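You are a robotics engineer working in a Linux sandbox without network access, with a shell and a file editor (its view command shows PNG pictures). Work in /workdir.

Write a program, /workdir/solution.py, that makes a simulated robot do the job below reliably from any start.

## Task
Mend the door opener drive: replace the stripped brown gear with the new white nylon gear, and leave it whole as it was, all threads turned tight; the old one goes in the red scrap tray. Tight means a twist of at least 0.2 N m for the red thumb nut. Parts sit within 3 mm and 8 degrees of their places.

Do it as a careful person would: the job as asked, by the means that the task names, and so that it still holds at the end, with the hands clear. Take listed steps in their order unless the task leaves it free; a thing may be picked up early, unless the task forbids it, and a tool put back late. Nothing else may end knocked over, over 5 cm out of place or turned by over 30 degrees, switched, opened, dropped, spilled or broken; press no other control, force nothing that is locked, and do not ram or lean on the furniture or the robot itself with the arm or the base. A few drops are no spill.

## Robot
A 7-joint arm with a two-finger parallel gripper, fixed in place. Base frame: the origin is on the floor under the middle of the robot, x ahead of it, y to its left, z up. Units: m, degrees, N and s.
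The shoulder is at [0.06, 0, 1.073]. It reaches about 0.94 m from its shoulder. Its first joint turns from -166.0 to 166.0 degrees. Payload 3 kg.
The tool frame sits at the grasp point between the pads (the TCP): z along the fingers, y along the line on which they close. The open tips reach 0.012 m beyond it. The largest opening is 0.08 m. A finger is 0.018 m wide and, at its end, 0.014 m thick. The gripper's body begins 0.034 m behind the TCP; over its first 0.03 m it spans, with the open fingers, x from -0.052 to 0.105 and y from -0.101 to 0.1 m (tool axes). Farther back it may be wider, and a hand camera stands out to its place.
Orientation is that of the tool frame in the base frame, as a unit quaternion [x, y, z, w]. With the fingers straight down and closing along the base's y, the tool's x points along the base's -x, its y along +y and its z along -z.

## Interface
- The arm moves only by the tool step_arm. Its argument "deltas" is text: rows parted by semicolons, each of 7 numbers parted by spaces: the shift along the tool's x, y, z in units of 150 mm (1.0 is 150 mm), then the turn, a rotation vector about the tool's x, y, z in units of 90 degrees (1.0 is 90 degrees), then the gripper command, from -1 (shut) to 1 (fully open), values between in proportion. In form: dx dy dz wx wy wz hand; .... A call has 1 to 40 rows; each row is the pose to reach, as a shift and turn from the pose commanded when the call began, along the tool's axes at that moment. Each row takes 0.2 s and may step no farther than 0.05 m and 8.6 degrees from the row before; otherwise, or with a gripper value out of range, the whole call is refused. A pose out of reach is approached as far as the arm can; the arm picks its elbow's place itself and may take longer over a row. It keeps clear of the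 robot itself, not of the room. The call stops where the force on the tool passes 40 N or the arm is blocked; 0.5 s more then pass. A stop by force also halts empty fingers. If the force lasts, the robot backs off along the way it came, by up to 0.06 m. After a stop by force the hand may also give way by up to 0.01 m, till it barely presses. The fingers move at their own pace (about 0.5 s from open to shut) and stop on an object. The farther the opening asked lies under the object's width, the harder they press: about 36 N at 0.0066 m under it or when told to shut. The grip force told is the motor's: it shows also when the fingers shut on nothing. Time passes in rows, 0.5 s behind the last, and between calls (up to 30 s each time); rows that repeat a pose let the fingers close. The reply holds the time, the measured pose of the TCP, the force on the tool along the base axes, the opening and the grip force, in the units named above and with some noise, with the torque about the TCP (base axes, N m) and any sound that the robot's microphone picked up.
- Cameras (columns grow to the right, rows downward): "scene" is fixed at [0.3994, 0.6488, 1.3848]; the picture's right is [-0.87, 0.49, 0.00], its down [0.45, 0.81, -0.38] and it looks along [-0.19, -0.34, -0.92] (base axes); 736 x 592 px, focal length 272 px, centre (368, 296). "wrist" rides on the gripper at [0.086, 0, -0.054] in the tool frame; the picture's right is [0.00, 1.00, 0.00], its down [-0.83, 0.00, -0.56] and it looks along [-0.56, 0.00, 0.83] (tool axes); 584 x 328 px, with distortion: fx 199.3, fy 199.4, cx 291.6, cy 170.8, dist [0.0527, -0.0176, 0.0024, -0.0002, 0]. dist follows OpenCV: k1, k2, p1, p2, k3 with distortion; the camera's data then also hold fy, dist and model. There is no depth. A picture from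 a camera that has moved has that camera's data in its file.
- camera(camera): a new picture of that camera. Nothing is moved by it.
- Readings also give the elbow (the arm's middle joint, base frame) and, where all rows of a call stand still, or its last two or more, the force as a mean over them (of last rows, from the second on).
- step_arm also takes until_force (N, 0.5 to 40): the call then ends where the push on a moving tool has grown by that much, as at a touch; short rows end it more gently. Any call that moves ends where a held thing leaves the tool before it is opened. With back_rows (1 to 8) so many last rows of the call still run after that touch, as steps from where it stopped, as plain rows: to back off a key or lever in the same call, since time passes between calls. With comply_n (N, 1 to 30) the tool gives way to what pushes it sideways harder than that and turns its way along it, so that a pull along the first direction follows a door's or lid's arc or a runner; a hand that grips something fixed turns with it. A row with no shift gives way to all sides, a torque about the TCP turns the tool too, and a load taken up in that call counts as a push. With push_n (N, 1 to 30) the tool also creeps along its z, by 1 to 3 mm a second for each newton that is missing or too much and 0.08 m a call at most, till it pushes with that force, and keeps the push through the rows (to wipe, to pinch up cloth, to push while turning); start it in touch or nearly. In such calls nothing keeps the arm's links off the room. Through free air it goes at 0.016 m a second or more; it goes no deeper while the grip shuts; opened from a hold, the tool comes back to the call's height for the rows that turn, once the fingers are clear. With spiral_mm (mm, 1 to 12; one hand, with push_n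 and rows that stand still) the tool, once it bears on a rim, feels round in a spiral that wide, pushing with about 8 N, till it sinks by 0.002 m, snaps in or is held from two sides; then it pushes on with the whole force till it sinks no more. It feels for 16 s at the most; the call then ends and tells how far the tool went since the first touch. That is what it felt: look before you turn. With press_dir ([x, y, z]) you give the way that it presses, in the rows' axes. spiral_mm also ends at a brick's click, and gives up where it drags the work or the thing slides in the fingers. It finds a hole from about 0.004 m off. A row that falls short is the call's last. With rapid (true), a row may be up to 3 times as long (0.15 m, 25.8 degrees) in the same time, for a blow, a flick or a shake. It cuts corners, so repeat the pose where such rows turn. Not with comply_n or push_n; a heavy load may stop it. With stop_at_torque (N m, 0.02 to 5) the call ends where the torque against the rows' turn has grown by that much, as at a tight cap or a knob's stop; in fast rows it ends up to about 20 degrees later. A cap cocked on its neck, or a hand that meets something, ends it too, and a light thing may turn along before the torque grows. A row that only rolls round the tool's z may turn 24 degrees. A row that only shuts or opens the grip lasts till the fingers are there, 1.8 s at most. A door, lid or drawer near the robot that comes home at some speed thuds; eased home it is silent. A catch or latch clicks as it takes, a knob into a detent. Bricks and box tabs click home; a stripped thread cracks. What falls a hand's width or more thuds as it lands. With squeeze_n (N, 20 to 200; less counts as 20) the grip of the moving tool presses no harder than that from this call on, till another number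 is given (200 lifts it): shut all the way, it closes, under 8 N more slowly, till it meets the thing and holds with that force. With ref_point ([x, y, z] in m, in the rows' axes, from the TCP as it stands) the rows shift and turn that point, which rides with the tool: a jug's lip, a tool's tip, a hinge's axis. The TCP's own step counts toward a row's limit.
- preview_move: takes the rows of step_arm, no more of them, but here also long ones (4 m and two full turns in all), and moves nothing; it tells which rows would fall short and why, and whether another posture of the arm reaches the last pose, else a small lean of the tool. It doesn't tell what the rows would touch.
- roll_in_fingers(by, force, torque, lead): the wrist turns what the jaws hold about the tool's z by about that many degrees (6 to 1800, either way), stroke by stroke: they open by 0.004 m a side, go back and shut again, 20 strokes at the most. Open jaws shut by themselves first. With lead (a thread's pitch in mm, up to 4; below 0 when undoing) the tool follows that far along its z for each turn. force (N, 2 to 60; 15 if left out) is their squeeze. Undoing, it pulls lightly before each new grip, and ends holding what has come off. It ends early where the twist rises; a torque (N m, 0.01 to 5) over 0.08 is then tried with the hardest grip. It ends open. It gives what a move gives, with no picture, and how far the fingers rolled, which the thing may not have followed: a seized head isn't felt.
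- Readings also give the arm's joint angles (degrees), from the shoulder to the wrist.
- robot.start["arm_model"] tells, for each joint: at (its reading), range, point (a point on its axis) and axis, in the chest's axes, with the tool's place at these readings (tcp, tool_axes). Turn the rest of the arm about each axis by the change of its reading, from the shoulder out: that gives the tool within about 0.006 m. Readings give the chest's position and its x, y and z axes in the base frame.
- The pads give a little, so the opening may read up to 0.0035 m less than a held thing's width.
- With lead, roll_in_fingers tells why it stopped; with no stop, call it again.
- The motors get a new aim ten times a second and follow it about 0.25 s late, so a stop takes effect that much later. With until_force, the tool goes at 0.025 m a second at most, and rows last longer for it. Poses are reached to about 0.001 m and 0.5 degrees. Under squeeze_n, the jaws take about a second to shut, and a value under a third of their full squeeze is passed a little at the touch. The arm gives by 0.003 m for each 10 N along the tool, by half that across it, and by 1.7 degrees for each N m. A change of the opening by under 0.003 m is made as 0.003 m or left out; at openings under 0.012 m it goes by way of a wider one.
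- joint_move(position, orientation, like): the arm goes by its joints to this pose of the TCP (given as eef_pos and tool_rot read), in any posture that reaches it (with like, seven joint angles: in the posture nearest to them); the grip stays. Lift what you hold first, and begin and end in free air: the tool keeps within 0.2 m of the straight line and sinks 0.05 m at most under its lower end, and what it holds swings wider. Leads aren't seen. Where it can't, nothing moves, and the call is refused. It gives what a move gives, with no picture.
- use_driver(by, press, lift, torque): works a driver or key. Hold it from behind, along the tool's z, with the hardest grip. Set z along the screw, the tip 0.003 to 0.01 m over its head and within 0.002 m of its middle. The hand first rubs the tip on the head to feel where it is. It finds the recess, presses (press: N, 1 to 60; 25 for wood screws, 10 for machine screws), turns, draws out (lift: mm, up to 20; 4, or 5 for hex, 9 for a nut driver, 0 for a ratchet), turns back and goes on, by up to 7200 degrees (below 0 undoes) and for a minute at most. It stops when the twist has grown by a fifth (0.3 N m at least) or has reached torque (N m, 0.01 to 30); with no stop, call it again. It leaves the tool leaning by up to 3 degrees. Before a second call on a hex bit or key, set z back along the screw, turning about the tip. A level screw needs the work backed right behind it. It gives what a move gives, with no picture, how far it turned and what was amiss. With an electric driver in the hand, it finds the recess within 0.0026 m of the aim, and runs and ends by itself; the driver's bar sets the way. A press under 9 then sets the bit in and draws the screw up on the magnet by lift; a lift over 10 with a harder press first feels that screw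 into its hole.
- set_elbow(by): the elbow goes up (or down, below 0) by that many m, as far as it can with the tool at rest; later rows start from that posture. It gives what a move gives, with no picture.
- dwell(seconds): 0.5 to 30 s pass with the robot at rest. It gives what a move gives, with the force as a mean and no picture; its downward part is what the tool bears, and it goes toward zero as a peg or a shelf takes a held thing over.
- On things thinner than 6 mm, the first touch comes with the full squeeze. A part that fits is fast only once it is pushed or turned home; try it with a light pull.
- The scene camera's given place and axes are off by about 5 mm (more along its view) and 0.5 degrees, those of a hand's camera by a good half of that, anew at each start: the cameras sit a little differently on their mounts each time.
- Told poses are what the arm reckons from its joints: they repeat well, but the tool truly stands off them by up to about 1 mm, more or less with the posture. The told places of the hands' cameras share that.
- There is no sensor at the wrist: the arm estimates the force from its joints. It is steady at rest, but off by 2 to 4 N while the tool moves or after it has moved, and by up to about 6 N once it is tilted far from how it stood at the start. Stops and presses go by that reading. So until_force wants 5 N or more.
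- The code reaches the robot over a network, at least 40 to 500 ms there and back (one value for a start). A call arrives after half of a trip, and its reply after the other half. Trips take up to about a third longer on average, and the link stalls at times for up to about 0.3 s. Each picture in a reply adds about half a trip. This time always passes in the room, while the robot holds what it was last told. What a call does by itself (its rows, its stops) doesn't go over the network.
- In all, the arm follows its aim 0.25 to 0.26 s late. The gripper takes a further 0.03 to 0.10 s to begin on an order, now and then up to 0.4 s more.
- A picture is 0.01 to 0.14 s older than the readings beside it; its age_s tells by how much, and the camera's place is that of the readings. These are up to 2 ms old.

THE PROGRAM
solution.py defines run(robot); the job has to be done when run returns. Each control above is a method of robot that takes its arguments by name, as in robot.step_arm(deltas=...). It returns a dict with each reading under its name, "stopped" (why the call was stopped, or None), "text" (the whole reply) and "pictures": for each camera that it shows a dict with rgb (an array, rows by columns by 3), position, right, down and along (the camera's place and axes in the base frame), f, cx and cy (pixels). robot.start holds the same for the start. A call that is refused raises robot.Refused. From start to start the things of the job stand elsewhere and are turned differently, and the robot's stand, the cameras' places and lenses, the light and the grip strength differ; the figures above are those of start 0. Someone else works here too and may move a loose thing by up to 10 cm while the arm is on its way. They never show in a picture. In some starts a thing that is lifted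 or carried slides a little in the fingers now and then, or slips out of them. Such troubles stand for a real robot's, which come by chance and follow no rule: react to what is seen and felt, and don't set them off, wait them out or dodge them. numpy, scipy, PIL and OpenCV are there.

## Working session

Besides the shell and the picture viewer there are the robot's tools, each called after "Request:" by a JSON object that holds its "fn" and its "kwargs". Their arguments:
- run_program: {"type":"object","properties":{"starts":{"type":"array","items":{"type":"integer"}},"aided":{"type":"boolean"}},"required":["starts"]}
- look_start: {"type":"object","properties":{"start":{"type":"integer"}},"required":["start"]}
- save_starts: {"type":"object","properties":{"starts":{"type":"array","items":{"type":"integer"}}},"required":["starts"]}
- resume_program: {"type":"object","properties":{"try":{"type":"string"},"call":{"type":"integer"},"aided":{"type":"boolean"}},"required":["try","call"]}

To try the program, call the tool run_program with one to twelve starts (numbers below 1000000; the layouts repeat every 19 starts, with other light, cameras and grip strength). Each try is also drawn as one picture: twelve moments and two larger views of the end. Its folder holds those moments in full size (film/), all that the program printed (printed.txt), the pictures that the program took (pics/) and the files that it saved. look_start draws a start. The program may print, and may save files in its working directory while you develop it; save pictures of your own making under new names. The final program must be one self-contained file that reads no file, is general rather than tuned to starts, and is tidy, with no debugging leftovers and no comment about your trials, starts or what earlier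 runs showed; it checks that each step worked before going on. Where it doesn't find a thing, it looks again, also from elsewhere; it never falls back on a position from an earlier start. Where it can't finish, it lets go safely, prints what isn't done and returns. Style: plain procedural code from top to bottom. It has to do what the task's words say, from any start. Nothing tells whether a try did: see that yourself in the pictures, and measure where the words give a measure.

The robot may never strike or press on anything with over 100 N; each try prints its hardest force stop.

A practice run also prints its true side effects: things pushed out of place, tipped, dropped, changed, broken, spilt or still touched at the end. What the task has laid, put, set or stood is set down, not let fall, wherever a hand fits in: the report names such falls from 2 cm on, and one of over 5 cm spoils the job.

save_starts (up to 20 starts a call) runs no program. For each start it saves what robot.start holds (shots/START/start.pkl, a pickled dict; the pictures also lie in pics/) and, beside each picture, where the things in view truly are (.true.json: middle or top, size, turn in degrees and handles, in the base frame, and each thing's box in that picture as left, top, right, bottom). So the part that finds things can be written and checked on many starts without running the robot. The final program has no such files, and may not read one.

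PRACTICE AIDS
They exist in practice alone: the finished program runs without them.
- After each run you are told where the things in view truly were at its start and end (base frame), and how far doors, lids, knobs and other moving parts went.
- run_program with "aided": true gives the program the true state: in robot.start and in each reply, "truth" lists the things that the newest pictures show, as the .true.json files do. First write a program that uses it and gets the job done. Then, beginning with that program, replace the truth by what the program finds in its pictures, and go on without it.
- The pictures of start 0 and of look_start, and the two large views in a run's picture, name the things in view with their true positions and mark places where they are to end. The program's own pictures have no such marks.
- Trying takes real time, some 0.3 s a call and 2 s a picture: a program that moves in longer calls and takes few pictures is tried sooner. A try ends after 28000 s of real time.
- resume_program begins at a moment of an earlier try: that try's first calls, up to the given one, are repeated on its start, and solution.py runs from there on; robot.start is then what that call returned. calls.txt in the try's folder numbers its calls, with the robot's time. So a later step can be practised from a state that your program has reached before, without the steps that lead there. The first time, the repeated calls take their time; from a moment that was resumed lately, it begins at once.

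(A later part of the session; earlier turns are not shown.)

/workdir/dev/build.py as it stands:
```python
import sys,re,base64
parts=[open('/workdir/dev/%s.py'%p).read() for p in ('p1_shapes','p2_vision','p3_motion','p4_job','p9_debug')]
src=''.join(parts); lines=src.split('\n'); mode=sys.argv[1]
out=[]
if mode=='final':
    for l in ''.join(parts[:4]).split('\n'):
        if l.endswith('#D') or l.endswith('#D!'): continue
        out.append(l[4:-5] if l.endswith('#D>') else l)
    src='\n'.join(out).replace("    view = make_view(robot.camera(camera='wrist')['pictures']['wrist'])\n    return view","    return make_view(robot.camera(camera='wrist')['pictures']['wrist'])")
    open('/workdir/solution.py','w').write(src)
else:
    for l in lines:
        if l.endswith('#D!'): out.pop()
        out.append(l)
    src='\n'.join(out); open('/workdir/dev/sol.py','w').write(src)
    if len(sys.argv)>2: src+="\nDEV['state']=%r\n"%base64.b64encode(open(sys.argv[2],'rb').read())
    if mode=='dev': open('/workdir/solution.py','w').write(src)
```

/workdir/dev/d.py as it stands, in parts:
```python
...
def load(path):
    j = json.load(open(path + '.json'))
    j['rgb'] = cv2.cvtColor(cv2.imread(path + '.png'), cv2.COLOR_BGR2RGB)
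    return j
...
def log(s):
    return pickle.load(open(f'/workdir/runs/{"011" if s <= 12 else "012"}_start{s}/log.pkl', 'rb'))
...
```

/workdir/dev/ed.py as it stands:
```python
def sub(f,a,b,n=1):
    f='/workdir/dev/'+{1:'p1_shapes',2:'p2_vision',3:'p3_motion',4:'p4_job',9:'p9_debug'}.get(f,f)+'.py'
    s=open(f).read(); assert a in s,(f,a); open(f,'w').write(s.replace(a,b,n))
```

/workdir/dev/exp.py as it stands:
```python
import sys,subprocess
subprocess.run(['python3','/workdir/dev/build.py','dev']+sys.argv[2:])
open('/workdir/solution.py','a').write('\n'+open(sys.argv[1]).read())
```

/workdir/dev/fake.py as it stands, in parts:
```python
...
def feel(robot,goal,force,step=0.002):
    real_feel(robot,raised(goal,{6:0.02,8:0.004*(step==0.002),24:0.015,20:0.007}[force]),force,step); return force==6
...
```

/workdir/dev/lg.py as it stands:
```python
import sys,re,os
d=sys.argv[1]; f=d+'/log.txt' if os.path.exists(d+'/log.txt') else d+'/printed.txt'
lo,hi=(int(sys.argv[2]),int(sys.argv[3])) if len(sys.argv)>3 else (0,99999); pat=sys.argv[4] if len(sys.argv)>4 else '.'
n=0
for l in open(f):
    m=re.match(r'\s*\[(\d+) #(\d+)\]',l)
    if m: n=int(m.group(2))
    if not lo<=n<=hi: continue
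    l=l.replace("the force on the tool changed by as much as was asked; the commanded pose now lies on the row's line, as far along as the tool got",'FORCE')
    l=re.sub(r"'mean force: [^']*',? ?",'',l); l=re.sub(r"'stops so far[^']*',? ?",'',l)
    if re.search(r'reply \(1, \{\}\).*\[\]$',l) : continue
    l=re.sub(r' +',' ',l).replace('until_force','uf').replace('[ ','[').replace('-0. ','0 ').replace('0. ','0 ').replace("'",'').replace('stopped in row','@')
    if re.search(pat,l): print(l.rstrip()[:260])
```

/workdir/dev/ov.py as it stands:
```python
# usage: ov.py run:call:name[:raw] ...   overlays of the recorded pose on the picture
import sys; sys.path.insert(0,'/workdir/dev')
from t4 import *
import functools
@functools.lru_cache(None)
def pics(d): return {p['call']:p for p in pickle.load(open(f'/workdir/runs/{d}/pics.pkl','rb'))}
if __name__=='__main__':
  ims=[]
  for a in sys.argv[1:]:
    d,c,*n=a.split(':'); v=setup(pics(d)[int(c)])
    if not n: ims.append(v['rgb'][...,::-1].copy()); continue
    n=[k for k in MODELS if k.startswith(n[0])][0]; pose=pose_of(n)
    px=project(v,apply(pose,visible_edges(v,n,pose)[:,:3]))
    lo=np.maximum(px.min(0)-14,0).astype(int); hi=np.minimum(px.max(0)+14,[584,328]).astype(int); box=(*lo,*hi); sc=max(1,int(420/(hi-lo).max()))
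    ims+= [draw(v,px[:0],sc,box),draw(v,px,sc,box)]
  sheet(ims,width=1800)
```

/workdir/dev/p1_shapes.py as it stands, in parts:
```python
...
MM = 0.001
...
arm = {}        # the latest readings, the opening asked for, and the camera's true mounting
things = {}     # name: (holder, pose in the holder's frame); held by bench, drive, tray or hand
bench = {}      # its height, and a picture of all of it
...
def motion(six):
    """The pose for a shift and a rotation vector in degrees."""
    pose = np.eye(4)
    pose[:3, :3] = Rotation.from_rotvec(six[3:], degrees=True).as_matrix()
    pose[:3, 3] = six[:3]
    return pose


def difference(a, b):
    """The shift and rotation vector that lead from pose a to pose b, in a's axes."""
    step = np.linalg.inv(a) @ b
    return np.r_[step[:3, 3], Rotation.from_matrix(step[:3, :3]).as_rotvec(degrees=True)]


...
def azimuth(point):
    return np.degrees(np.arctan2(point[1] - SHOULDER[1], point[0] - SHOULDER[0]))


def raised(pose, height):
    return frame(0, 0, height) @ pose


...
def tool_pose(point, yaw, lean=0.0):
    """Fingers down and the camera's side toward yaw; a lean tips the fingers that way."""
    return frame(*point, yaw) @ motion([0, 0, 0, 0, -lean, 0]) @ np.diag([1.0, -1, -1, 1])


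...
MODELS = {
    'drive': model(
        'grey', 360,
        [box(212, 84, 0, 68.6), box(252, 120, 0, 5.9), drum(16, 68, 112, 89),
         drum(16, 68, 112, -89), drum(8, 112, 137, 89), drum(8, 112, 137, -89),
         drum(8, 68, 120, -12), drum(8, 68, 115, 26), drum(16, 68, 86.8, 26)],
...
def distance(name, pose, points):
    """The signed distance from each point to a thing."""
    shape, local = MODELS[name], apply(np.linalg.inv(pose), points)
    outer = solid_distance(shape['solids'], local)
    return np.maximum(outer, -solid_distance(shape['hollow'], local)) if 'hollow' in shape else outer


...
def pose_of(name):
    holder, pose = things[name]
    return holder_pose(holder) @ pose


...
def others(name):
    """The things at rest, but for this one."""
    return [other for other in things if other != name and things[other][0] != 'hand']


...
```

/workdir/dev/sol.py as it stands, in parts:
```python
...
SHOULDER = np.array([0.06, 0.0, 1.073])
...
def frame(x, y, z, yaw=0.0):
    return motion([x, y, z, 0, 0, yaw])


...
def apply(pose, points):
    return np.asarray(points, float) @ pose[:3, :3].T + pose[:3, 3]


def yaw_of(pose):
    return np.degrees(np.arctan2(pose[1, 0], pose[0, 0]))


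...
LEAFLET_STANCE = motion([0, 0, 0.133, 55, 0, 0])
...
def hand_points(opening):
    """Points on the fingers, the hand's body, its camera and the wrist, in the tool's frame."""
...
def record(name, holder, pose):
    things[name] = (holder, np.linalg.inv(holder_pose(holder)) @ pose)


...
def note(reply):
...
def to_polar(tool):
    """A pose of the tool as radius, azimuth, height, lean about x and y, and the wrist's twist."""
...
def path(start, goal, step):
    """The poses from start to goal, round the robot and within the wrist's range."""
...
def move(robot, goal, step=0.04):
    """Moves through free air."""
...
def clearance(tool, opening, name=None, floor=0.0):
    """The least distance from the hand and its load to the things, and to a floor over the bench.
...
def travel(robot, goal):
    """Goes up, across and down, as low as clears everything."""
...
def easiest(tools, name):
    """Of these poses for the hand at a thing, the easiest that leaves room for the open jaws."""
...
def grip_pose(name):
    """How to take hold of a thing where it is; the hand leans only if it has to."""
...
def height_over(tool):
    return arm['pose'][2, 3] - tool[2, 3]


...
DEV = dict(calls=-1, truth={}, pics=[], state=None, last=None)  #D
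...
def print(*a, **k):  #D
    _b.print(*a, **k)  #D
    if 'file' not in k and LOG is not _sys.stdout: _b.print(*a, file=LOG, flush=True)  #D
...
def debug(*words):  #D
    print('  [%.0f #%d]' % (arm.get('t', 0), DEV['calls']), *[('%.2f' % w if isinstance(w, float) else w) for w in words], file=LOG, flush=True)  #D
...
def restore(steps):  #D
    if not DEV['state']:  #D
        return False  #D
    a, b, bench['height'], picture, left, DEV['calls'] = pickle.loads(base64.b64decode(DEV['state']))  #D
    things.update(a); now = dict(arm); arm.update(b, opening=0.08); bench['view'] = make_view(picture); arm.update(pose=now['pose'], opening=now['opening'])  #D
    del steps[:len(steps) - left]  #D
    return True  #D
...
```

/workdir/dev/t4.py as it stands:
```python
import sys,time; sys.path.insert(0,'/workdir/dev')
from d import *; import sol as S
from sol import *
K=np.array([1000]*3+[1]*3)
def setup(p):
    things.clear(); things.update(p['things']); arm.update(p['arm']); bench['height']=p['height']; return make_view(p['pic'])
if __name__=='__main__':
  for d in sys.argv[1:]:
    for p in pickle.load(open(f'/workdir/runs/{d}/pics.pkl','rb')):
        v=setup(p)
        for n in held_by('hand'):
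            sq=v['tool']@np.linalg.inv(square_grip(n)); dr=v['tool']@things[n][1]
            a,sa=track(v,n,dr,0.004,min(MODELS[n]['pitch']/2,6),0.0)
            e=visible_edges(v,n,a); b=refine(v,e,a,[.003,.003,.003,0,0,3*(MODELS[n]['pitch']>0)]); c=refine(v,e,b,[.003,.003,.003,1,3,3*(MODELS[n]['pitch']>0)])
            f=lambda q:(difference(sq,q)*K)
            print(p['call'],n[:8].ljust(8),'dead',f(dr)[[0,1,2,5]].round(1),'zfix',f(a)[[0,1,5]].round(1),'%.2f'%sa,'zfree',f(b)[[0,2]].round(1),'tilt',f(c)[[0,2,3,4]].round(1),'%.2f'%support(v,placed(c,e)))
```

View /workdir/runs/018_start16/film.png

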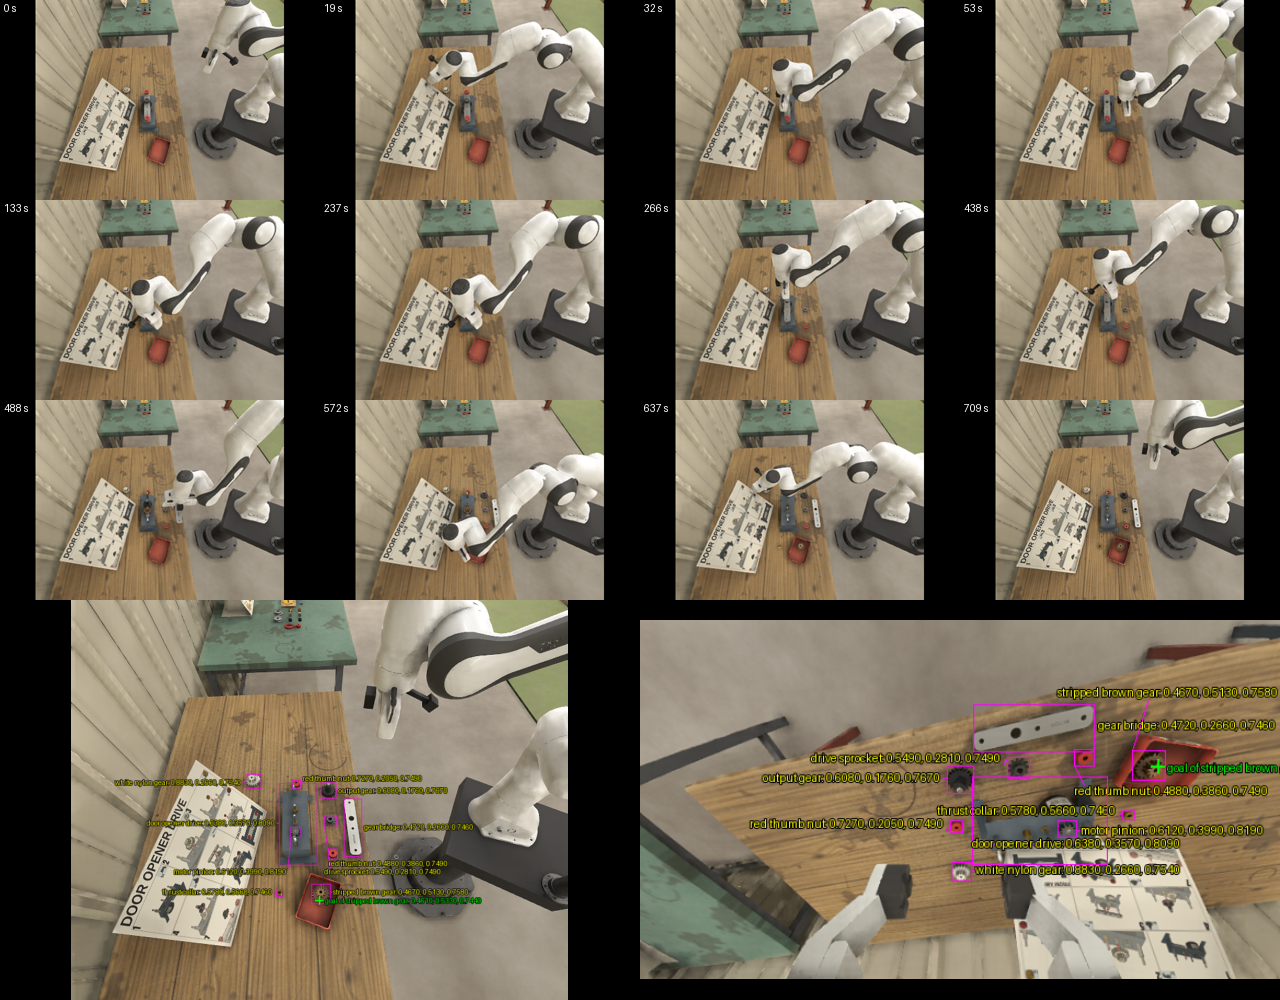

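```bash
cd /workdir && ls runs/018_start16/film; python3 dev/lg.py runs/018_start16 155 176 | cut -c1-200; cat > /tmp/a.py <<'EOF'
import sys; sys.path.insert(0,'/workdir/dev')
from ov import *
for d in ('018_start16','018_start19','017_start13'):
  for c,p in pics(d).items():
    setup(p); t=to_polar(arm['pose']) if 'wrist' in arm else None
    if abs(arm['pose'][2,2])<0.999: print(d,c,t, arm['pose'][:3,2], arm['pose'][:3,3])
EOF
python3 /tmp/a.py; grep -n "elbow" runs/018_start16/log.txt | head -3
```

```text
00_0s.png
01_19s.png
02_32s.png
03_53s.png
04_133s.png
05_237s.png
06_266s.png
07_438s.png
08_488s.png
09_572s.png
10_637s.png
11_709s.png
 [597 #160] tray [-3.71 -0.36 0.24 0 0 0 ] edges 0.74
 [600 #161] reply (13, {uf: 8}) z 784.0 F [0.4, 0.8, -0.7] T [0.01, 0.06, -0.02] open 27.4 []
 [605 #162] reply (35, {uf: 6}) z 771.2 F [-0.4, 0.3, 0.3] T [0.01, -0.08, -0.03] open 27.4 ["@ 17: FORCE"]
 [605 #162] set down brown gear True high by 1.18
 [610 #167] inspect tray bench [0.2 -0.27 -0.05 0 0 -0.07] edges 0.79
 [610 #167] truth tray [1.7 -0.7 -2.1 -0.4] tilt 0 edges 0.79
 [613 #170] inspect brown gear tray [0.21 0.15 -0.41 0 0 0.79] edges 0.49
 [613 #170] truth brown gear [-0.4 -0.4 -1.1 0.4] tilt 0 edges 0.49
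 [613 #170] STEP (white gear, drive) left 7
 [617 #173] drive moved [0.61 -0.22 0.13 0 0 0.21] edges 0.66
 [617 #173] height 0.21
 [617 #173] inspect pinion drive [-0.04 0.02 0 0 0 0.04] edges 0.56
 [624 #176] inspect white gear bench [0.11 0.04 0.07 0 0 -0.02] edges 0.40
 [624 #176] truth white gear [-0.4 -0.5 -0.5 -0.3] tilt 0 edges 0.40
018_start16 14 [  0.86  18.05   0.92  -7.4  -37.3  151.14] [ 0.6  -0.12 -0.79] [0.88 0.27 0.92]
018_start16 170 [ 0.65 51.58  0.84  8.62 -4.7  10.92] [ 0.08  0.15 -0.99] [0.47 0.51 0.84]
018_start16 176 [  0.86  18.02   0.94 -12.68 -35.71 142.38] [ 0.58 -0.21 -0.79] [0.88 0.27 0.94]
018_start16 180 [  0.86  18.     0.94 -12.58 -36.   142.88] [ 0.58 -0.2  -0.79] [0.88 0.27 0.94]
018_start16 185 [  0.86  18.01   0.94 -12.89 -35.92 142.25] [ 0.58 -0.21 -0.79] [0.88 0.27 0.94]
018_start16 189 [  0.86  17.97   0.94 -12.59 -35.87 142.79] [ 0.58 -0.2  -0.79] [0.88 0.27 0.94]
018_start16 193 [  0.86  18.     0.94 -12.59 -35.87 142.76] [ 0.58 -0.2  -0.79] [0.88 0.27 0.94]
018_start16 198 [  0.86  17.97   0.94 -12.82 -36.02 142.17] [ 0.58 -0.21 -0.79] [0.88 0.27 0.94]
018_start16 202 [  0.86  17.94   0.94 -12.6  -36.1  142.56] [ 0.58 -0.2  -0.79] [0.88 0.27 0.94]
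018_start16 206 [  0.86  17.97   0.94 -12.45 -36.14 142.64] [ 0.59 -0.2  -0.79] [0.88 0.27 0.94]
018_start19 14 [ 0.8  73.35  0.9  10.06 -0.04 18.04] [ 0.    0.17 -0.98] [0.29 0.77 0.9 ]
018_start19 19 [  0.88  37.6    0.84  16.44 -34.3  168.45] [ 0.56  0.27 -0.79] [0.75 0.53 0.84]
018_start19 136 [ 0.8  73.45  0.9   9.73  0.6  17.93] [-0.01  0.17 -0.99] [0.29 0.77 0.9 ]
018_start19 154 [ 0.8  73.53  0.9   9.98  0.05 18.01] [-0.    0.17 -0.98] [0.29 0.77 0.9 ]
018_start19 164 [  0.88  37.41   0.84  17.4  -33.86 170.02] [ 0.55  0.28 -0.79] [0.76 0.53 0.84]
018_start19 168 [  0.88  37.42   0.77  17.77 -33.5  169.98] [ 0.54  0.29 -0.79] [0.76 0.53 0.77]
017_start13 12 [  0.85   9.01   0.84  -4.36 -31.71 163.24] [ 0.53 -0.07 -0.85] [0.9  0.13 0.84]
017_start13 157 [  0.86   9.31   0.84   2.7  -31.84 174.98] [ 0.53  0.04 -0.85] [0.9  0.14 0.84]
017_start13 161 [  0.86   9.28   0.77   2.53 -31.97 175.62] [ 0.53  0.04 -0.85] [0.91 0.14 0.77]
```

View /workdir/runs/018_start16/film/10_637s.png

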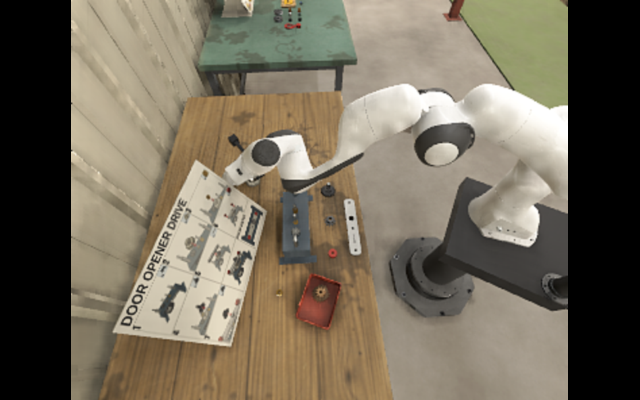

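```bash
cd /workdir && python3 dev/lg.py runs/018_start16 176 182 | cut -c1-200; cat > /tmp/a.py <<'EOF'
import sys; sys.path.insert(0,'/workdir/dev')
from d import *
from sol import *
for s in range(1,20):
    L=log(s); T={t['name']:t for l in L for t in l['truth']}
    P=lambda n: frame(*T[n]['centre'][:2],.74,T[n]['yaw'])
    D=np.linalg.inv(P('door opener drive')); f=lambda n:(D@P(n))[:2,3]*1000
    r=lambda n:np.linalg.norm(P(n)[:2,3]-SHOULDER[:2])
    print(s,'drive r %.2f'%r('door opener drive'),'white r %.2f'%r('white nylon gear'),f('white nylon gear').round(),'tray r %.2f'%r('red scrap tray'),f('red scrap tray').round(),'leaflet',f('leaflet').round(),round(yaw_of(D@P('leaflet'))),'sh',(apply(D,SHOULDER)[:2]*1000).round())
print(L[0]['state'].keys())
EOF
python3 /tmp/a.py
```

```text
 [624 #176] inspect white gear bench [0.11 0.04 0.07 0 0 -0.02] edges 0.40
 [624 #176] truth white gear [-0.4 -0.5 -0.5 -0.3] tilt 0 edges 0.40
 [628 #177] reply (11, {}) z 842.5 F [1.8, -0.7, -0.8] T [0.22, 0.06, -0.16] open 44.1 [the forearm leant on something, up to 37 N, hardest press of base, trunk or arm so far: 36 N, @ 11: the arm was 
Trying again: a move was stopped: @ 11: the arm was blocked (forearm on something outside); the commanded pose is now the measured one.
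 [628 #177] mishap a move was stopped: @ 11: the arm was blocked (forearm on something outside); the commanded pose is now the measured one
 [633 #178] reply (20, {}) z 937.3 F [1.4, 0.8, -1.5] T [0.03, -0.04, -0.04] open 44.1 [hardest press of base, trunk or arm so far: 36 N]
 [634 #179] reply (2, {}) z 940.5 F [1.4, -0.3, -0.9] T [0.11, 0.01, 0.02] open 44.1 [hardest press of base, trunk or arm so far: 36 N]
 [634 #180] inspect white gear bench [0 -0.08 0.05 0 0 -0.12] edges 0.40
 [634 #180] truth white gear [-0.5 -0.5 -0.5 -0.5] tilt 0 edges 0.40
 [637 #181] reply (11, {}) z 829.6 F [1.4, 0.0, -0.4] T [0.19, -0.05, 0.08] open 44.1 [the forearm leant on something, up to 171 N, hardest press of base, trunk or arm so far: 36 N, @ 10: the arm was 
Trying again: a move was stopped: @ 10: the arm was blocked (forearm on something outside); the commanded pose is now the measured one.
 [637 #181] mishap a move was stopped: @ 10: the arm was blocked (forearm on something outside); the commanded pose is now the measured one
 [642 #182] reply (21, {}) z 929.5 F [2.0, 0.3, 0.0] T [0.17, 0.08, -0.16] open 44.1 [hardest press of base, trunk or arm so far: 36 N]
1 drive r 0.65 white r 0.77 [243.  46.] tray r 0.67 [-208.   19.] leaflet [-10. 235.] -5 sh [-102. -643.]
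2 drive r 0.66 white r 0.71 [216.  37.] tray r 0.64 [-225.  -81.] leaflet [-85. 325.] -14 sh [  60. -656.]
3 drive r 0.76 white r 0.77 [294. -82.] tray r 0.81 [-249.   31.] leaflet [  9. 310.] -4 sh [ -71. -755.]
4 drive r 0.62 white r 0.50 [ 170. -162.] tray r 0.60 [-290.  -74.] leaflet [-29. 329.] 6 sh [ -43. -617.]
5 drive r 0.67 white r 0.78 [198.  91.] tray r 0.75 [-230.   34.] leaflet [ 51. 308.] -7 sh [  33. -670.]
6 drive r 0.71 white r 0.73 [189.  11.] tray r 0.74 [-252.  -40.] leaflet [ 34. 294.] 0 sh [  56. -709.]
7 drive r 0.57 white r 0.58 [286. -86.] tray r 0.62 [-316.  -11.] leaflet [-66. 244.] -19 sh [ -43. -563.]
8 drive r 0.73 white r 0.61 [ 155. -141.] tray r 0.78 [-278.    4.] leaflet [-67. 226.] 11 sh [  -6. -726.]
9 drive r 0.60 white r 0.69 [213.  66.] tray r 0.68 [-292.   16.] leaflet [-109.  281.] 3 sh [   4. -597.]
10 drive r 0.70 white r 0.71 [196. -39.] tray r 0.67 [-282.  -62.] leaflet [-48. 317.] -1 sh [ -78. -697.]
11 drive r 0.68 white r 0.73 [222.  34.] tray r 0.71 [-256.  -35.] leaflet [-65. 320.] -4 sh [  49. -675.]
12 drive r 0.71 white r 0.76 [204.  -5.] tray r 0.78 [-235.   60.] leaflet [-33. 330.] 0 sh [ -87. -705.]
13 drive r 0.67 white r 0.86 [287. 113.] tray r 0.71 [-274.   20.] leaflet [-43. 223.] 8 sh [ -72. -666.]
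14 drive r 0.60 white r 0.55 [237. -93.] tray r 0.57 [-251. -107.] leaflet [ 25. 295.] 5 sh [  35. -601.]
15 drive r 0.66 white r 0.74 [242.  21.] tray r 0.70 [-238.   14.] leaflet [ 24. 267.] -14 sh [ -38. -661.]
16 drive r 0.68 white r 0.86 [203. 164.] tray r 0.67 [-243.  -61.] leaflet [-105.  227.] -13 sh [   7. -679.]
17 drive r 0.74 white r 0.75 [299. -74.] tray r 0.82 [-311.   43.] leaflet [ 59. 231.] 8 sh [ -57. -735.]
18 drive r 0.72 white r 0.58 [ 149. -155.] tray r 0.86 [-237.  105.] leaflet [ 50. 316.] 5 sh [  12. -718.]
19 drive r 0.75 white r 0.88 [230. 108.] tray r 0.80 [-282.  -17.] leaflet [-59. 260.] -10 sh [  37. -751.]
dict_keys(['stopped', 'text', 't', 'eef_pos', 'tool_rot', 'ft_force', 'torque', 'opening', 'grasp_force', 'joint angles', 'elbow', "joints allow a turn about the tool's z of", 'chest position', 'chest axes'])
```

```bash
cd /workdir && cat > dev/x/e3.py <<'EOF'
def fk(model,reply):
    T=np.eye(4); out=[]
    for at,q,p,a in zip(model['at'],reply['joint angles'],model['point'],model['axis']):
        p=np.array(p); a=np.array(a)
        out.append((apply(T,p)+reply['chest position'],T[:3,:3]@a))
        T=T@motion([*p,*a*(q-at)])@frame(*-p)
    return out,apply(T,model['tcp'])+reply['chest position']
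def wclear(c,a):
    pts=np.array([c+a*t for t in np.linspace(-0.01,0.085,8)])
    return min(distance(o,pose_of(o),pts).min() for o in others(None))-0.055
def run(robot):
    things.clear(); arm.update(mount=np.eye(4), jaws=0.08, tight=set(),snapped=False); note(robot.start); restore([0]*14)
    arm['jaws']=0.044
    model=robot.start.get('arm_model') or MODEL
    real=robot.step_arm; last={}
    class W:
        def step_arm(s,**k): last['r']=real(**k); return last['r']
    w=W(); g=pose_of('white gear'); b=azimuth(g[:3,3]); Rm=frame(0,0,0,-b)[:3,:3]
    def rep(tag):
        r=last['r']; J,tcp=fk(model,r); c,a=J[5]; t=arm['pose']
        fl=t[:3,3]-0.2065*t[:3,2]; ac=np.cross(fl-SHOULDER,t[:3,2]); ac/=np.linalg.norm(ac); pc=fl-0.088*np.cross(t[:3,2],ac)
        print(' ',tag,np.round(r['joint angles']).astype(int),'W-pred',(Rm@(c-pc)*1000).round(),'ax',(Rm@a).round(2),'pred',(Rm@ac).round(2),'str %.3f/%.3f'%(np.linalg.norm(c-SHOULDER),np.linalg.norm(pc-SHOULDER)),'clr %.0f/%.0f'%(wclear(c,a)*1e3,wclear(pc,ac)*1e3),'hand %.0f'%(clearance(t,0.044,'white gear')*1e3))
        return wclear(c,a)
    for twist,lean in ((142,38),(180,26),(192,26),(0,-26),(20,-26),(30,-28)):
        tool=tool_pose(g[:3,3]+[0,0,0.028],b+180+twist,lean)@frame(0,0,-0.003)
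        print(twist,lean)
        try:
            travel(w,raised(tool,0.17)); h=0.17; c=rep('170')
            while h>0.02 and c>0.022:
                nh=max(h-min(0.05,c-0.012),0.02)
                if clearance(raised(tool,nh),0.044,'white gear')<0.008: break
                h=nh; move(w,raised(tool,h),0.01); c=rep('%3.0f'%(h*1e3))
        except RuntimeError as e: print(e,last['r']['text'][-200:].replace('\n',' '))
        try: move(w,raised(arm['pose'],0.17-(arm['pose'][2,3]-tool[2,3])),0.02)
        except RuntimeError as e: print(e)
EOF
python3 - <<'EOF'
import pickle
s=pickle.load(open('/workdir/shots/16/start.pkl','rb'))
open('/workdir/dev/x/e3.py','a').write('MODEL=%r\n'%s['arm_model'])
EOF
python3 dev/exp.py dev/x/e3.py runs/018_start16/state7.pkl
```

```text
(no output)
```

Request:
{"fn": "resume_program", "kwargs": {"try": "018_start16", "call": 170}}

```text
start 16: the program ran to its end; ended at 661 s after 25 calls; force stops 0; side effects: none; picture: runs/019_start16/film.png
truly, at the start (base frame, m): white nylon gear middle [0.883, 0.266, 0.754], turned 113.0 degrees; output gear middle [0.651, 0.334, 0.854], turned -59.0 degrees; gear bridge middle [0.638, 0.356, 0.858], turned -59.0 degrees; red thumb nut middle [0.592, 0.432, 0.873], turned -59.0 degrees; red thumb nut middle [0.684, 0.28, 0.873], turned -59.0 degrees; drive sprocket middle [0.651, 0.334, 0.879], turned -59.0 degrees; stripped brown gear middle [0.631, 0.366, 0.826], turned -59.0 degrees; scrap tray top [0.461, 0.533, 0.744], turned -81.0 degrees; motor pinion middle [0.612, 0.399, 0.819], turned to 0.0 degrees (shut 0.0, open 360.0)
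truly, at the end (base frame, m): white nylon gear middle [0.828, 0.252, 0.754], turned 113.0 degrees; output gear middle [0.608, 0.176, 0.767], turned -149.0 degrees; gear bridge middle [0.472, 0.266, 0.746], turned -59.0 degrees; thrust collar middle [0.578, 0.566, 0.746], turned -81.0 degrees; red thumb nut middle [0.488, 0.386, 0.749], turned -154.0 degrees; red thumb nut middle [0.727, 0.205, 0.749], turned -89.0 degrees; drive sprocket middle [0.549, 0.281, 0.749], turned -50.0 degrees; stripped brown gear middle [0.467, 0.513, 0.758], turned -75.0 degrees; scrap tray top [0.461, 0.533, 0.744], turned -81.0 degrees; door opener drive middle [0.637, 0.356, 0.809], turned -59.0 degrees; motor pinion middle [0.611, 0.399, 0.819], turned to 0.0 degrees (shut 0.0, open 360.0); leaflet middle [0.785, 0.561, 0.873], turned -71.0 degrees
truly, parts that move: motor pinion turns from 0 (shut) to 360 (open) degrees: 0 at the start, 0 to 0 on the way, 0 at the end
142 38
  170 [  14   58   11   58  -50   43 -111] W-pred [  6. -24.  16.] ax [-0.36  0.74 -0.57] pred [-0.07  0.88 -0.46] str 0.693/0.688 clr 103/103 hand 14
180 26
  170 [   1   62   32   56  -37   44 -166] W-pred [  2. -21.   3.] ax [-0.22  0.97 -0.11] pred [-0.  1. -0.] str 0.697/0.694 clr 150/157 hand 44
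  120 [   1   66   30   55  -38   40 -165] W-pred [  2. -23.   1.] ax [-0.23  0.97 -0.11] pred [ 0.  1. -0.] str 0.697/0.695 clr 96/105 hand 15
192 26
  170 [  -2   64   37   55  -35   45 -181] W-pred [  2. -21.  -1.] ax [-0.19  0.98  0.  ] pred [0.02 0.99 0.1 ] str 0.697/0.695 clr 159/167 hand 52
  120 [  -2   68   36   54  -35   41 -181] W-pred [  2. -21.  -0.] ax [-0.19  0.98  0.01] pred [0.02 0.99 0.12] str 0.700/0.697 clr 109/117 hand 32
0 -26
  170 [15 57  5 58 -6 39  2] W-pred [-0. -4.  0.] ax [-0.04  1.   -0.02] pred [0. 1. 0.] str 0.693/0.693 clr 155/156 hand 38
  120 [15 61  4 58 -6 35  3] W-pred [-0. -4.  0.] ax [-0.04  1.   -0.03] pred [-0.    1.   -0.01] str 0.693/0.694 clr 104/106 hand 10
20 -26
  170 [  8  60  15  54  -4  43 -23] W-pred [-0. -2.  0.] ax [0.01 0.98 0.17] pred [0.03 0.98 0.18] str 0.699/0.699 clr 174/173 hand 64
  120 [  9  64  14  55  -4  39 -22] W-pred [-0. -2. -0.] ax [0.01 0.99 0.16] pred [0.04 0.98 0.18] str 0.698/0.698 clr 123/124 hand 37
   70 [  9  70  14  50  -4  36 -24] W-pred [-1. -3. -0.] ax [0.03 0.98 0.17] pred [0.05 0.98 0.19] str 0.704/0.705 clr 75/76 hand 9
   20 [ 10  76  15  46  -4  34 -25] W-pred [-0. -2. -0.] ax [0.04 0.98 0.19] pred [0.07 0.98 0.2 ] str 0.709/0.709 clr 28/29 hand 8
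   20 [ 10  77  14  44  -4  35 -24] W-pred [-0. -3.  1.] ax [0.04 0.98 0.17] pred [0.06 0.98 0.19] str 0.711/0.711 clr 28/28 hand 8
30 -28
  170 [  5  61  20  53  -2  45 -35] W-pred [-1. -1.  0.] ax [0.03 0.96 0.28] pred [0.04 0.96 0.28] str 0.701/0.702 clr 181/181 hand 75
  120 [  5  65  20  54  -2  40 -36] W-pred [-0. -2. -0.] ax [0.05 0.96 0.28] pred [0.06 0.96 0.28] str 0.700/0.700 clr 132/132 hand 51
   70 [  6  71  20  51  -2  37 -37] W-pred [-1. -1. -0.] ax [0.06 0.96 0.28] pred [0.08 0.95 0.29] str 0.704/0.705 clr 85/86 hand 25
```

```bash
cd /workdir && python3 - <<'EOF'
import sys; sys.path.insert(0,'/workdir/dev')
from ed import sub
sub(1,"LEANS = (0, 10, -10, 20, -20, 26, 32, 38)","LEANS = (0, 10, -10, 20, -20, 24, -24, 28, -28, 33, 38)")
sub(1,'''def solid_distance(''','''def wrist(tool):
    """The middle of the wrist for a pose of the tool, and its axis across the forearm."""
    flange = tool[:3, 3] - 0.2065 * tool[:3, 2]
    across = np.cross(flange - SHOULDER, tool[:3, 2])
    across /= np.linalg.norm(across)
    return flange - 0.088 * np.cross(tool[:3, 2], across), across


def solid_distance(''')
sub(1,"THREAD_PITCH = ","FOREARM_RADIUS = 0.07   # with room for the elbow's swing\nTHREAD_PITCH = ")
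sub(3,'''"""The least distance from the hand and its load to the things, and to a floor over the bench.
''','''"""The least distance from forearm, hand and load to the things and a floor over the bench.
''')
sub(3,'''    return min([lowest - bench['height'] - floor]
               + [distance(other, pose_of(other), points).min() for other in others(name)])
''','''    middle, across = wrist(tool)
    radii = np.r_[np.zeros(len(points)), [FOREARM_RADIUS] * 6]
    points = np.vstack([points, middle + np.outer(np.linspace(-0.01, 0.085, 6), across)])
    return min([lowest - bench['height'] - floor]
               + [min(distance(other, pose_of(other), points) - radii) for other in others(name)])
''')
sub(3,'''    flange = tool[:3, 3] - 0.2065 * tool[:3, 2] - SHOULDER
    stretch = np.hypot(flange @ tool[:3, 2], np.linalg.norm(np.cross(flange, tool[:3, 2])) - 0.088)
    if not (0.3 < stretch < 0.712 and -85 < twist < 175):''','''    stretch = np.linalg.norm(wrist(tool)[0] - SHOULDER)
    if not (0.3 < stretch < 0.714 and -85 < twist < 185):''')
sub(3,'''    return lean + 20 * (lean > 1) + 1000 * max(stretch - 0.695, 0) + abs(twist - 20) / 20
''','''    failures = sum(np.abs(difference(tool, blocked) / ([0.03] * 3 + [15] * 3)).max() < 1
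                   for blocked in bench['blocked'])
    return (lean + 20 * (lean > 1) + 1000 * max(stretch - 0.695, 0) + abs(twist - 20) / 20
            + 100 * failures)
''')
sub(3,'''            if clearance(tool, MODELS[name]['jaws'] * MM, name) > margin:
''','''            if all(clearance(raised(tool, height), MODELS[name]['jaws'] * MM, name) > margin
                   for height in (0, 0.04, 0.08, 0.12)):
''')
sub(3,'''    for point in bench['blocked']:
        points = points[np.linalg.norm(points - point, axis=1) > 0.1]
''','''    for blocked in bench['blocked']:
        points = points[np.linalg.norm(points - blocked[:3, 3], axis=1) > 0.08]
''')
sub(4,"bench['blocked'].append(tool[:3, 3])","bench['blocked'].append(tool)")
sub(4,'''    move(robot, raised(tool, shape['solids'][-1, 5] - shape['grip'] * MM + 0.034), 0.015)
    if feel(robot, tool, 8, 0.004) and height_over(tool) > 0.002:
''','''    above = raised(tool, shape['solids'][-1, 5] - shape['grip'] * MM + 0.03)
    if any(feel(robot, goal, 8, 0.004) for goal in (above, tool)) and height_over(tool) > 0.002:
        bench['blocked'].append(tool)
''')
sub('fake',"    if holder!='drive': l=","    if 0: l=")
sub('fake',"S.debug=lambda","real_easiest=S.easiest\ndef easiest(tools,name):\n    t=real_easiest(tools,name); p=to_polar(t); k='%s tw%.0f lean%.0f str%.3f clr%.0f|'%(name[:5],p[5],np.hypot(*p[3:5]),np.linalg.norm(wrist(t)[0]-SHOULDER),clearance(t,MODELS[name]['jaws']*MM,name)*1e3)\n    if np.hypot(*p[3:5])>1 and k not in out: out.append(k)\n    return t\nS.easiest=easiest\nS.debug=lambda")
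sub('t4',"bench['height']=p['height'];","bench['height']=p['height']; bench['blocked']=[];")
EOF
python3 dev/build.py dev && python3 dev/fake.py $(seq 1 19) 2>&1 | grep -v mended | cut -c1-220
```

```text
1 t 378 calls 211 cpu 5 brown tw42 lean10 str0.621 clr10|
2 t 386 calls 217 cpu 5
3 t 383 calls 217 cpu 5 tray tw18 lean10 str0.687 clr51| tray tw18 lean10 str0.687 clr60| brown tw21 lean10 str0.688 clr11| tray tw18 lean10 str0.687 clr52| brown tw21 lean10 str0.694 clr16|
4 t 377 calls 210 cpu 5 brown tw-8 lean10 str0.535 clr10|
5 t 377 calls 213 cpu 5
6 t 377 calls 215 cpu 5
7 t 383 calls 215 cpu 6
8 t 381 calls 216 cpu 5
9 t 388 calls 217 cpu 6 brown tw6 lean10 str0.554 clr10|
10 t 376 calls 213 cpu 5
11 t 377 calls 215 cpu 5
12 t 389 calls 219 cpu 5 brown tw82 lean10 str0.690 clr10|
Trying again: there is no free place for the white gear.
Trying again: there is no free place for the white gear.
Trying again: there is no free place for the white gear.
Trying again: there is no free place for the white gear.
Trying again: there is no free place for the white gear.
Trying again: there is no free place for the white gear.
Trying again: there is no free place for the white gear.
Trying again: there is no free place for the white gear.
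Stopped: the white gear could not be brought to the drive.
Not done: white gear to the drive, collar to the drive, output gear to the drive, bridge to the drive, output-side nut to the drive, motor-side nut to the drive, sprocket to the drive.
The hand is not clear yet: there is no free place for the white gear.
The hand is not clear yet: there is no free place for the white gear.
The hand is not clear yet: there is no free place for the white gear.
13 t 227 calls 133 cpu 144 white tw26 lean28 str0.707 clr11| white tw20 lean28 str0.704 clr11|
14 t 382 calls 216 cpu 5
15 t 379 calls 214 cpu 5
Stopped: the white gear was not found.
Not done: sprocket to the bench, motor-side nut to the bench, output-side nut to the bench, bridge to the bench, output gear to the bench, collar to the bench, brown gear to the tray, white gear to the drive, collar to t
16 t 22 calls 9 cpu 1
17 t 383 calls 216 cpu 5 tray tw2 lean10 str0.697 clr102| brown tw8 lean10 str0.692 clr11| tray tw2 lean10 str0.697 clr51| brown tw8 lean10 str0.698 clr12|
18 t 387 calls 218 cpu 5 tray tw20 lean28 str0.695 clr26| tray tw20 lean28 str0.695 clr33| brown tw5 lean24 str0.696 clr11| brown tw5 lean28 str0.702 clr11|
Stopped: the white gear was not found.
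Not done: sprocket to the bench, motor-side nut to the bench, output-side nut to the bench, bridge to the bench, output gear to the bench, collar to the bench, brown gear to the tray, white gear to the drive, collar to t
19 t 23 calls 9 cpu 1
```

```bash
cd /workdir && cat > dev/x/gr.py <<'EOF'
import sys; sys.path.insert(0,'/workdir/dev')
from d import *
from sol import *
for s in (13,16,19):
    L=log(s); T={t['name']:t for l in L for t in l['truth']}
    P=lambda n: frame(*T[n]['centre'][:2],.74,T[n]['yaw'])
    things.clear(); bench.update(height=.74,blocked=[]); arm.update(wrist=45)
    record('drive','bench',P('door opener drive')); record('leaflet','bench',P('leaflet')@LEAFLET_STANCE); g=P('white nylon gear'); b=azimuth(g[:3,3])
    print(s)
    for sign,tws,leans in ((-1,(-10,0,10,20,30,40),(22,26,30,34)),(1,(150,160,170,180,190,200),(22,26,30,36))):
      for tw in tws:
        row=[]
        for lean in leans:
            tool=tool_pose(g[:3,3]+[0,0,(25+.1*lean)*MM],b+180+tw,sign*lean)@frame(0,0,-0.003)
            m,a=wrist(tool); h=hand_points(0.044)
            c=[min(distance(o,pose_of(o),apply(raised(tool,z),h)).min() for z in (0,.04,.08,.12)) for o in ('drive','leaflet')]
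            fl=apply(tool,h[h[:,2]<-.03])[:,2].min()-.74
            fa=distance('drive',pose_of('drive'),m+np.outer(np.linspace(-.01,.085,6),a)).min()-0.055
            row.append('%3d:s%.0f h%3.0f l%3.0f b%3.0f f%3.0f'%(sign*lean,np.linalg.norm(m-SHOULDER)*1e3,c[0]*1e3,c[1]*1e3,fl*1e3,fa*1e3))
        print('%4d'%tw,' | '.join(row))
EOF
python3 dev/x/gr.py
```

```text
13
 -10 -22:s713 h 67 l 43 b 22 f  7 | -26:s705 h 66 l 43 b 15 f -6 | -30:s698 h 66 l 43 b  8 f-15 | -34:s692 h 62 l 44 b  0 f-18
   0 -22:s712 h 80 l 45 b 22 f 17 | -26:s704 h 79 l 47 b 15 f  6 | -30:s697 h 77 l 49 b  8 f -3 | -34:s691 h 75 l 50 b  0 f -8
  10 -22:s713 h 73 l 45 b 22 f 29 | -26:s705 h 71 l 49 b 15 f 20 | -30:s698 h 68 l 52 b  8 f 13 | -34:s692 h 66 l 56 b  0 f  7
  20 -22:s716 h 72 l 53 b 22 f 43 | -26:s708 h 70 l 57 b 15 f 37 | -30:s701 h 68 l 62 b  8 f 32 | -34:s695 h 66 l 66 b  0 f 27
  30 -22:s720 h 78 l 65 b 22 f 58 | -26:s713 h 76 l 70 b 15 f 55 | -30:s706 h 75 l 74 b  8 f 53 | -34:s700 h 74 l 79 b  0 f 51
  40 -22:s726 h 88 l 79 b 22 f 74 | -26:s720 h 87 l 84 b 15 f 74 | -30:s714 h 86 l 88 b  8 f 74 | -34:s709 h 85 l 88 b  0 f 75
 150  22:s720 h106 l 25 b 42 f -4 |  26:s713 h 95 l 23 b 38 f-20 |  30:s706 h 81 l 21 b 34 f-33 |  36:s698 h 63 l 18 b 28 f-33
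 160  22:s716 h 96 l 36 b 42 f -0 |  26:s708 h 94 l 35 b 38 f-15 |  30:s701 h 86 l 34 b 34 f-25 |  36:s693 h 67 l 32 b 28 f-23
 170  22:s713 h 82 l 43 b 42 f  7 |  26:s705 h 79 l 43 b 38 f -6 |  30:s698 h 75 l 43 b 34 f-15 |  36:s690 h 71 l 44 b 28 f-17
 180  22:s712 h 69 l 45 b 42 f 17 |  26:s704 h 66 l 47 b 38 f  6 |  30:s697 h 64 l 49 b 34 f -3 |  36:s689 h 60 l 52 b 28 f -9
 190  22:s713 h 63 l 49 b 42 f 29 |  26:s705 h 61 l 52 b 38 f 20 |  30:s698 h 58 l 55 b 34 f 13 |  36:s690 h 55 l 60 b 28 f  5
 200  22:s716 h 67 l 60 b 42 f 43 |  26:s708 h 65 l 63 b 38 f 37 |  30:s701 h 63 l 67 b 34 f 32 |  36:s693 h 60 l 72 b 28 f 26
16
 -10 -22:s720 h 22 l  2 b 22 f -4 | -26:s712 h 18 l  2 b 15 f-19 | -30:s705 h 16 l -1 b  8 f-33 | -34:s699 h 17 l -1 b  0 f-47
   0 -22:s720 h 21 l  5 b 22 f  1 | -26:s711 h 17 l  5 b 15 f-13 | -30:s704 h 15 l  5 b  8 f-26 | -34:s698 h 16 l  5 b  0 f-38
  10 -22:s720 h 35 l  0 b 22 f  9 | -26:s712 h 33 l  1 b 15 f -3 | -30:s705 h 32 l  6 b  8 f-14 | -34:s699 h 32 l  6 b  0 f-24
  20 -22:s723 h 54 l  4 b 22 f 20 | -26:s715 h 52 l  3 b 15 f 10 | -30:s708 h 48 l  2 b  8 f  1 | -34:s702 h 43 l  4 b  0 f -7
  30 -22:s728 h 48 l  4 b 22 f 32 | -26:s720 h 44 l  8 b 15 f 25 | -30:s714 h 40 l  9 b  8 f 20 | -34:s708 h 36 l  8 b  0 f 15
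  40 -22:s734 h 45 l  6 b 22 f 46 | -26:s727 h 42 l  8 b 15 f 42 | -30:s721 h 39 l 11 b  8 f 39 | -34:s716 h 36 l 15 b  0 f 37
 150  22:s728 h 74 l  1 b 42 f -3 |  26:s720 h 65 l  1 b 38 f-17 |  30:s714 h 56 l  0 b 34 f-31 |  36:s706 h 41 l -0 b 28 f-50
 160  22:s723 h 75 l -1 b 42 f -5 |  26:s715 h 66 l -1 b 38 f-21 |  30:s708 h 56 l -1 b 34 f-36 |  36:s700 h 35 l -1 b 28 f-46
 170  22:s720 h 73 l  1 b 42 f -4 |  26:s712 h 68 l -1 b 38 f-19 |  30:s705 h 60 l -1 b 34 f-33 |  36:s697 h 41 l  2 b 28 f-48
 180  22:s720 h 64 l  5 b 42 f  1 |  26:s711 h 59 l  5 b 38 f-13 |  30:s704 h 55 l  5 b 34 f-26 |  36:s696 h 50 l  5 b 28 f-43
 190  22:s720 h 50 l  5 b 42 f  9 |  26:s712 h 45 l  7 b 38 f -3 |  30:s705 h 41 l  7 b 34 f-14 |  36:s697 h 36 l  5 b 28 f-29
 200  22:s723 h 36 l  4 b 42 f 20 |  26:s715 h 30 l  4 b 38 f 10 |  30:s708 h 26 l  6 b 34 f  1 |  36:s700 h 21 l 11 b 28 f-10
19
 -10 -22:s736 h 29 l 13 b 22 f -2 | -26:s727 h 26 l 15 b 15 f -5 | -30:s720 h 25 l 18 b  8 f -4 | -34:s714 h 26 l 21 b  0 f  1
   0 -22:s735 h 43 l 20 b 22 f  6 | -26:s726 h 38 l 24 b 15 f  2 | -30:s719 h 32 l 29 b  8 f  2 | -34:s713 h 27 l 33 b  0 f  4
  10 -22:s736 h 31 l 34 b 22 f 16 | -26:s727 h 30 l 38 b 15 f 12 | -30:s720 h 28 l 43 b  8 f 11 | -34:s714 h 25 l 48 b  0 f 10
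  20 -22:s738 h 32 l 46 b 22 f 27 | -26:s730 h 32 l 51 b 15 f 25 | -30:s723 h 32 l 56 b  8 f 23 | -34:s718 h 32 l 60 b  0 f 23
  30 -22:s743 h 39 l 58 b 22 f 39 | -26:s735 h 38 l 62 b 15 f 39 | -30:s729 h 38 l 67 b  8 f 39 | -34:s723 h 38 l 68 b  0 f 39
  40 -22:s749 h 41 l 67 b 22 f 52 | -26:s743 h 41 l 71 b 15 f 54 | -30:s737 h 41 l 71 b  8 f 56 | -34:s731 h 41 l 72 b  0 f 59
 150  22:s743 h 56 l 11 b 42 f-12 |  26:s735 h 51 l 10 b 38 f-17 |  30:s729 h 45 l 10 b 34 f-15 |  36:s721 h 27 l 11 b 28 f -4
 160  22:s738 h 47 l 14 b 42 f -8 |  26:s730 h 42 l 15 b 38 f-12 |  30:s723 h 38 l 16 b 34 f -9 |  36:s715 h 33 l 18 b 28 f  2
 170  22:s736 h 35 l 16 b 42 f -2 |  26:s727 h 30 l 19 b 38 f -5 |  30:s720 h 25 l 22 b 34 f -4 |  36:s712 h 20 l 27 b 28 f  6
 180  22:s735 h 22 l 27 b 42 f  6 |  26:s726 h 15 l 31 b 38 f  2 |  30:s719 h 10 l 35 b 34 f  2 |  36:s711 h  7 l 40 b 28 f  6
 190  22:s736 h 23 l 41 b 42 f 16 |  26:s727 h 23 l 45 b 38 f 12 |  30:s720 h 21 l 49 b 34 f 11 |  36:s712 h 20 l 54 b 28 f 11
 200  22:s738 h 32 l 39 b 42 f 27 |  26:s730 h 32 l 42 b 38 f 25 |  30:s723 h 31 l 47 b 34 f 23 |  36:s715 h 26 l 56 b 28 f 22
```

```bash
cd /workdir && python3 - <<'EOF'
import sys; sys.path.insert(0,'/workdir/dev')
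from ed import sub
sub(1,"LEANS = (0, 10, -10, 20, -20, 24, -24, 28, -28, 33, 38)","LEANS = (0, -10, -18, -23, -26, -29, 10, 18, 23, 28, 33, 37, 41)")
sub(1,"FOREARM_RADIUS = 0.07   # with room for the elbow's swing","FOREARM_RADIUS = 0.062")
sub(1,'''        points += [[x, y, z] for x in np.arange(-0.052, 0.0381, step)
                   for y in np.arange(-0.1, 0.101, step)]
        points += [[x, y, z] for x in np.arange(0.045, 0.1051, step)''','''        points += [[x, y, z] for x in np.arange(-0.03, 0.031, step)
                   for y in np.arange(-0.1, 0.101, step)]
        points += [[x, y, z] for x in np.r_[-0.052, 0.045:0.106:step]''')
sub(3,"0.3 < stretch < 0.714 and -85 < twist < 185","0.3 < stretch < 0.7155 and -85 < twist < 192")
sub(3,'''    for margin in (0.01, 0.003):
        for tool in tools:
            if all(clearance(raised(tool, height), MODELS[name]['jaws'] * MM, name) > margin
                   for height in (0, 0.04, 0.08, 0.12)):
                return tool
    raise RuntimeError('the hand cannot get at the %s' % name)
''','''    best, most = None, 0.002
    for tool in tools:
        if clearance(tool, MODELS[name]['jaws'] * MM, name) > most:
            room = min(clearance(raised(tool, height), MODELS[name]['jaws'] * MM, name)
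                       for height in (0, 0.03, 0.06, 0.09, 0.12))
            if room > 0.01:
                return tool
            if room > most:
                best, most = tool, room
    if best is None:
        raise RuntimeError('the hand cannot get at the %s' % name)
    return best
''')
sub(3,"all(clearance(tool, shape['jaws'] * MM) > 0.014 for tool in tools)):","all(clearance(raised(tool, 0.01), shape['jaws'] * MM) > 0.016\n                            for tool in tools)):")
sub(3,'''def grip_pose(name):
    """How to take hold of a thing where it is; the hand leans only if it has to."""''','''def grip_pose(name, above=0.0):
    """How to take hold of a thing, or to hang above it; the hand leans only if it has to."""''')
sub(3,"pads = pose[:3, 3] + [0, 0, (shape['grip'] - 3 + 0.1 * abs(lean)) * MM]","pads = pose[:3, 3] + [0, 0, above + (shape['grip'] - 3 + 0.1 * abs(lean)) * MM]")
sub(4,'''    try:
        tool = grip_pose(name)
    except RuntimeError:
        return False
''','''    for above in (0.0, 0.1):
        with contextlib.suppress(RuntimeError):
            tool = grip_pose(name, above)
            break
    else:
        return False
''')
sub(1,"import functools","import contextlib\nimport functools")
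sub(9,"    arm['t'] = reply.get('t', 0)  #D\n","""    arm['t'] = reply.get('t', 0)  #D
    DEV['model'] = reply.get('arm_model') or DEV.get('model')  #D
    if DEV['model'] and 'drive' in things:  #D
        T, m = np.eye(4), DEV['model']  #D
        for at, q, p, a in list(zip(m['at'], reply['joint angles'], m['point'], m['axis']))[:6]:  #D
            c, ax = apply(T, p) + reply['chest position'], T[:3, :3] @ a  #D
            T = T @ motion([*p, *np.array(a) * (q - at)]) @ frame(*-np.array(p))  #D
        room = min(distance(o, pose_of(o), c + np.outer(np.linspace(-0.01, 0.085, 8), ax)).min() for o in others(None)) - 0.055  #D
        if room < 0.03: debug('FOREARM', room * 1000, reply['joint angles'])  #D
""")
EOF
python3 dev/build.py dev && python3 dev/fake.py $(seq 1 19) 2>&1 | grep -v mended | cut -c1-250
```

```text
1 t 377 calls 211 cpu 5 brown tw20 lean10 str0.631 clr12|
2 t 386 calls 217 cpu 5
3 t 384 calls 216 cpu 5 tray tw18 lean10 str0.687 clr58| tray tw18 lean10 str0.687 clr64| brown tw21 lean10 str0.688 clr11| tray tw18 lean10 str0.687 clr52| brown tw21 lean10 str0.694 clr16|
4 t 390 calls 217 cpu 5 brown tw-8 lean10 str0.535 clr10|
5 t 379 calls 214 cpu 5 brown tw75 lean10 str0.664 clr10|
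6 t 379 calls 217 cpu 5
7 t 391 calls 216 cpu 5
8 t 380 calls 215 cpu 5
9 t 385 calls 216 cpu 5 brown tw6 lean10 str0.554 clr10|
10 t 377 calls 216 cpu 5
11 t 377 calls 215 cpu 5
12 t 384 calls 218 cpu 5 brown tw82 lean10 str0.690 clr10|
13 t 400 calls 227 cpu 5 white tw20 lean26 str0.708 clr15| white tw14 lean26 str0.706 clr15|
14 t 385 calls 216 cpu 5
15 t 394 calls 218 cpu 5
16 t 414 calls 233 cpu 6 white tw29 lean29 str0.715 clr4| brown tw11 lean10 str0.542 clr10| white tw29 lean29 str0.715 clr9|
17 t 388 calls 216 cpu 5 tray tw2 lean10 str0.697 clr106| tray tw2 lean10 str0.697 clr97| brown tw8 lean10 str0.692 clr11| tray tw2 lean10 str0.697 clr51| brown tw8 lean10 str0.698 clr12|
18 t 394 calls 220 cpu 5 tray tw2 lean26 str0.695 clr53| tray tw2 lean26 str0.695 clr58| brown tw20 lean26 str0.696 clr11| tray tw2 lean26 str0.695 clr52| brown tw170 lean33 str0.694 clr16|
19 t 413 calls 230 cpu 6 white tw3 lean29 str0.705 clr67| brown tw-5 lean10 str0.669 clr10| white tw183 lean41 str0.707 clr6|
```

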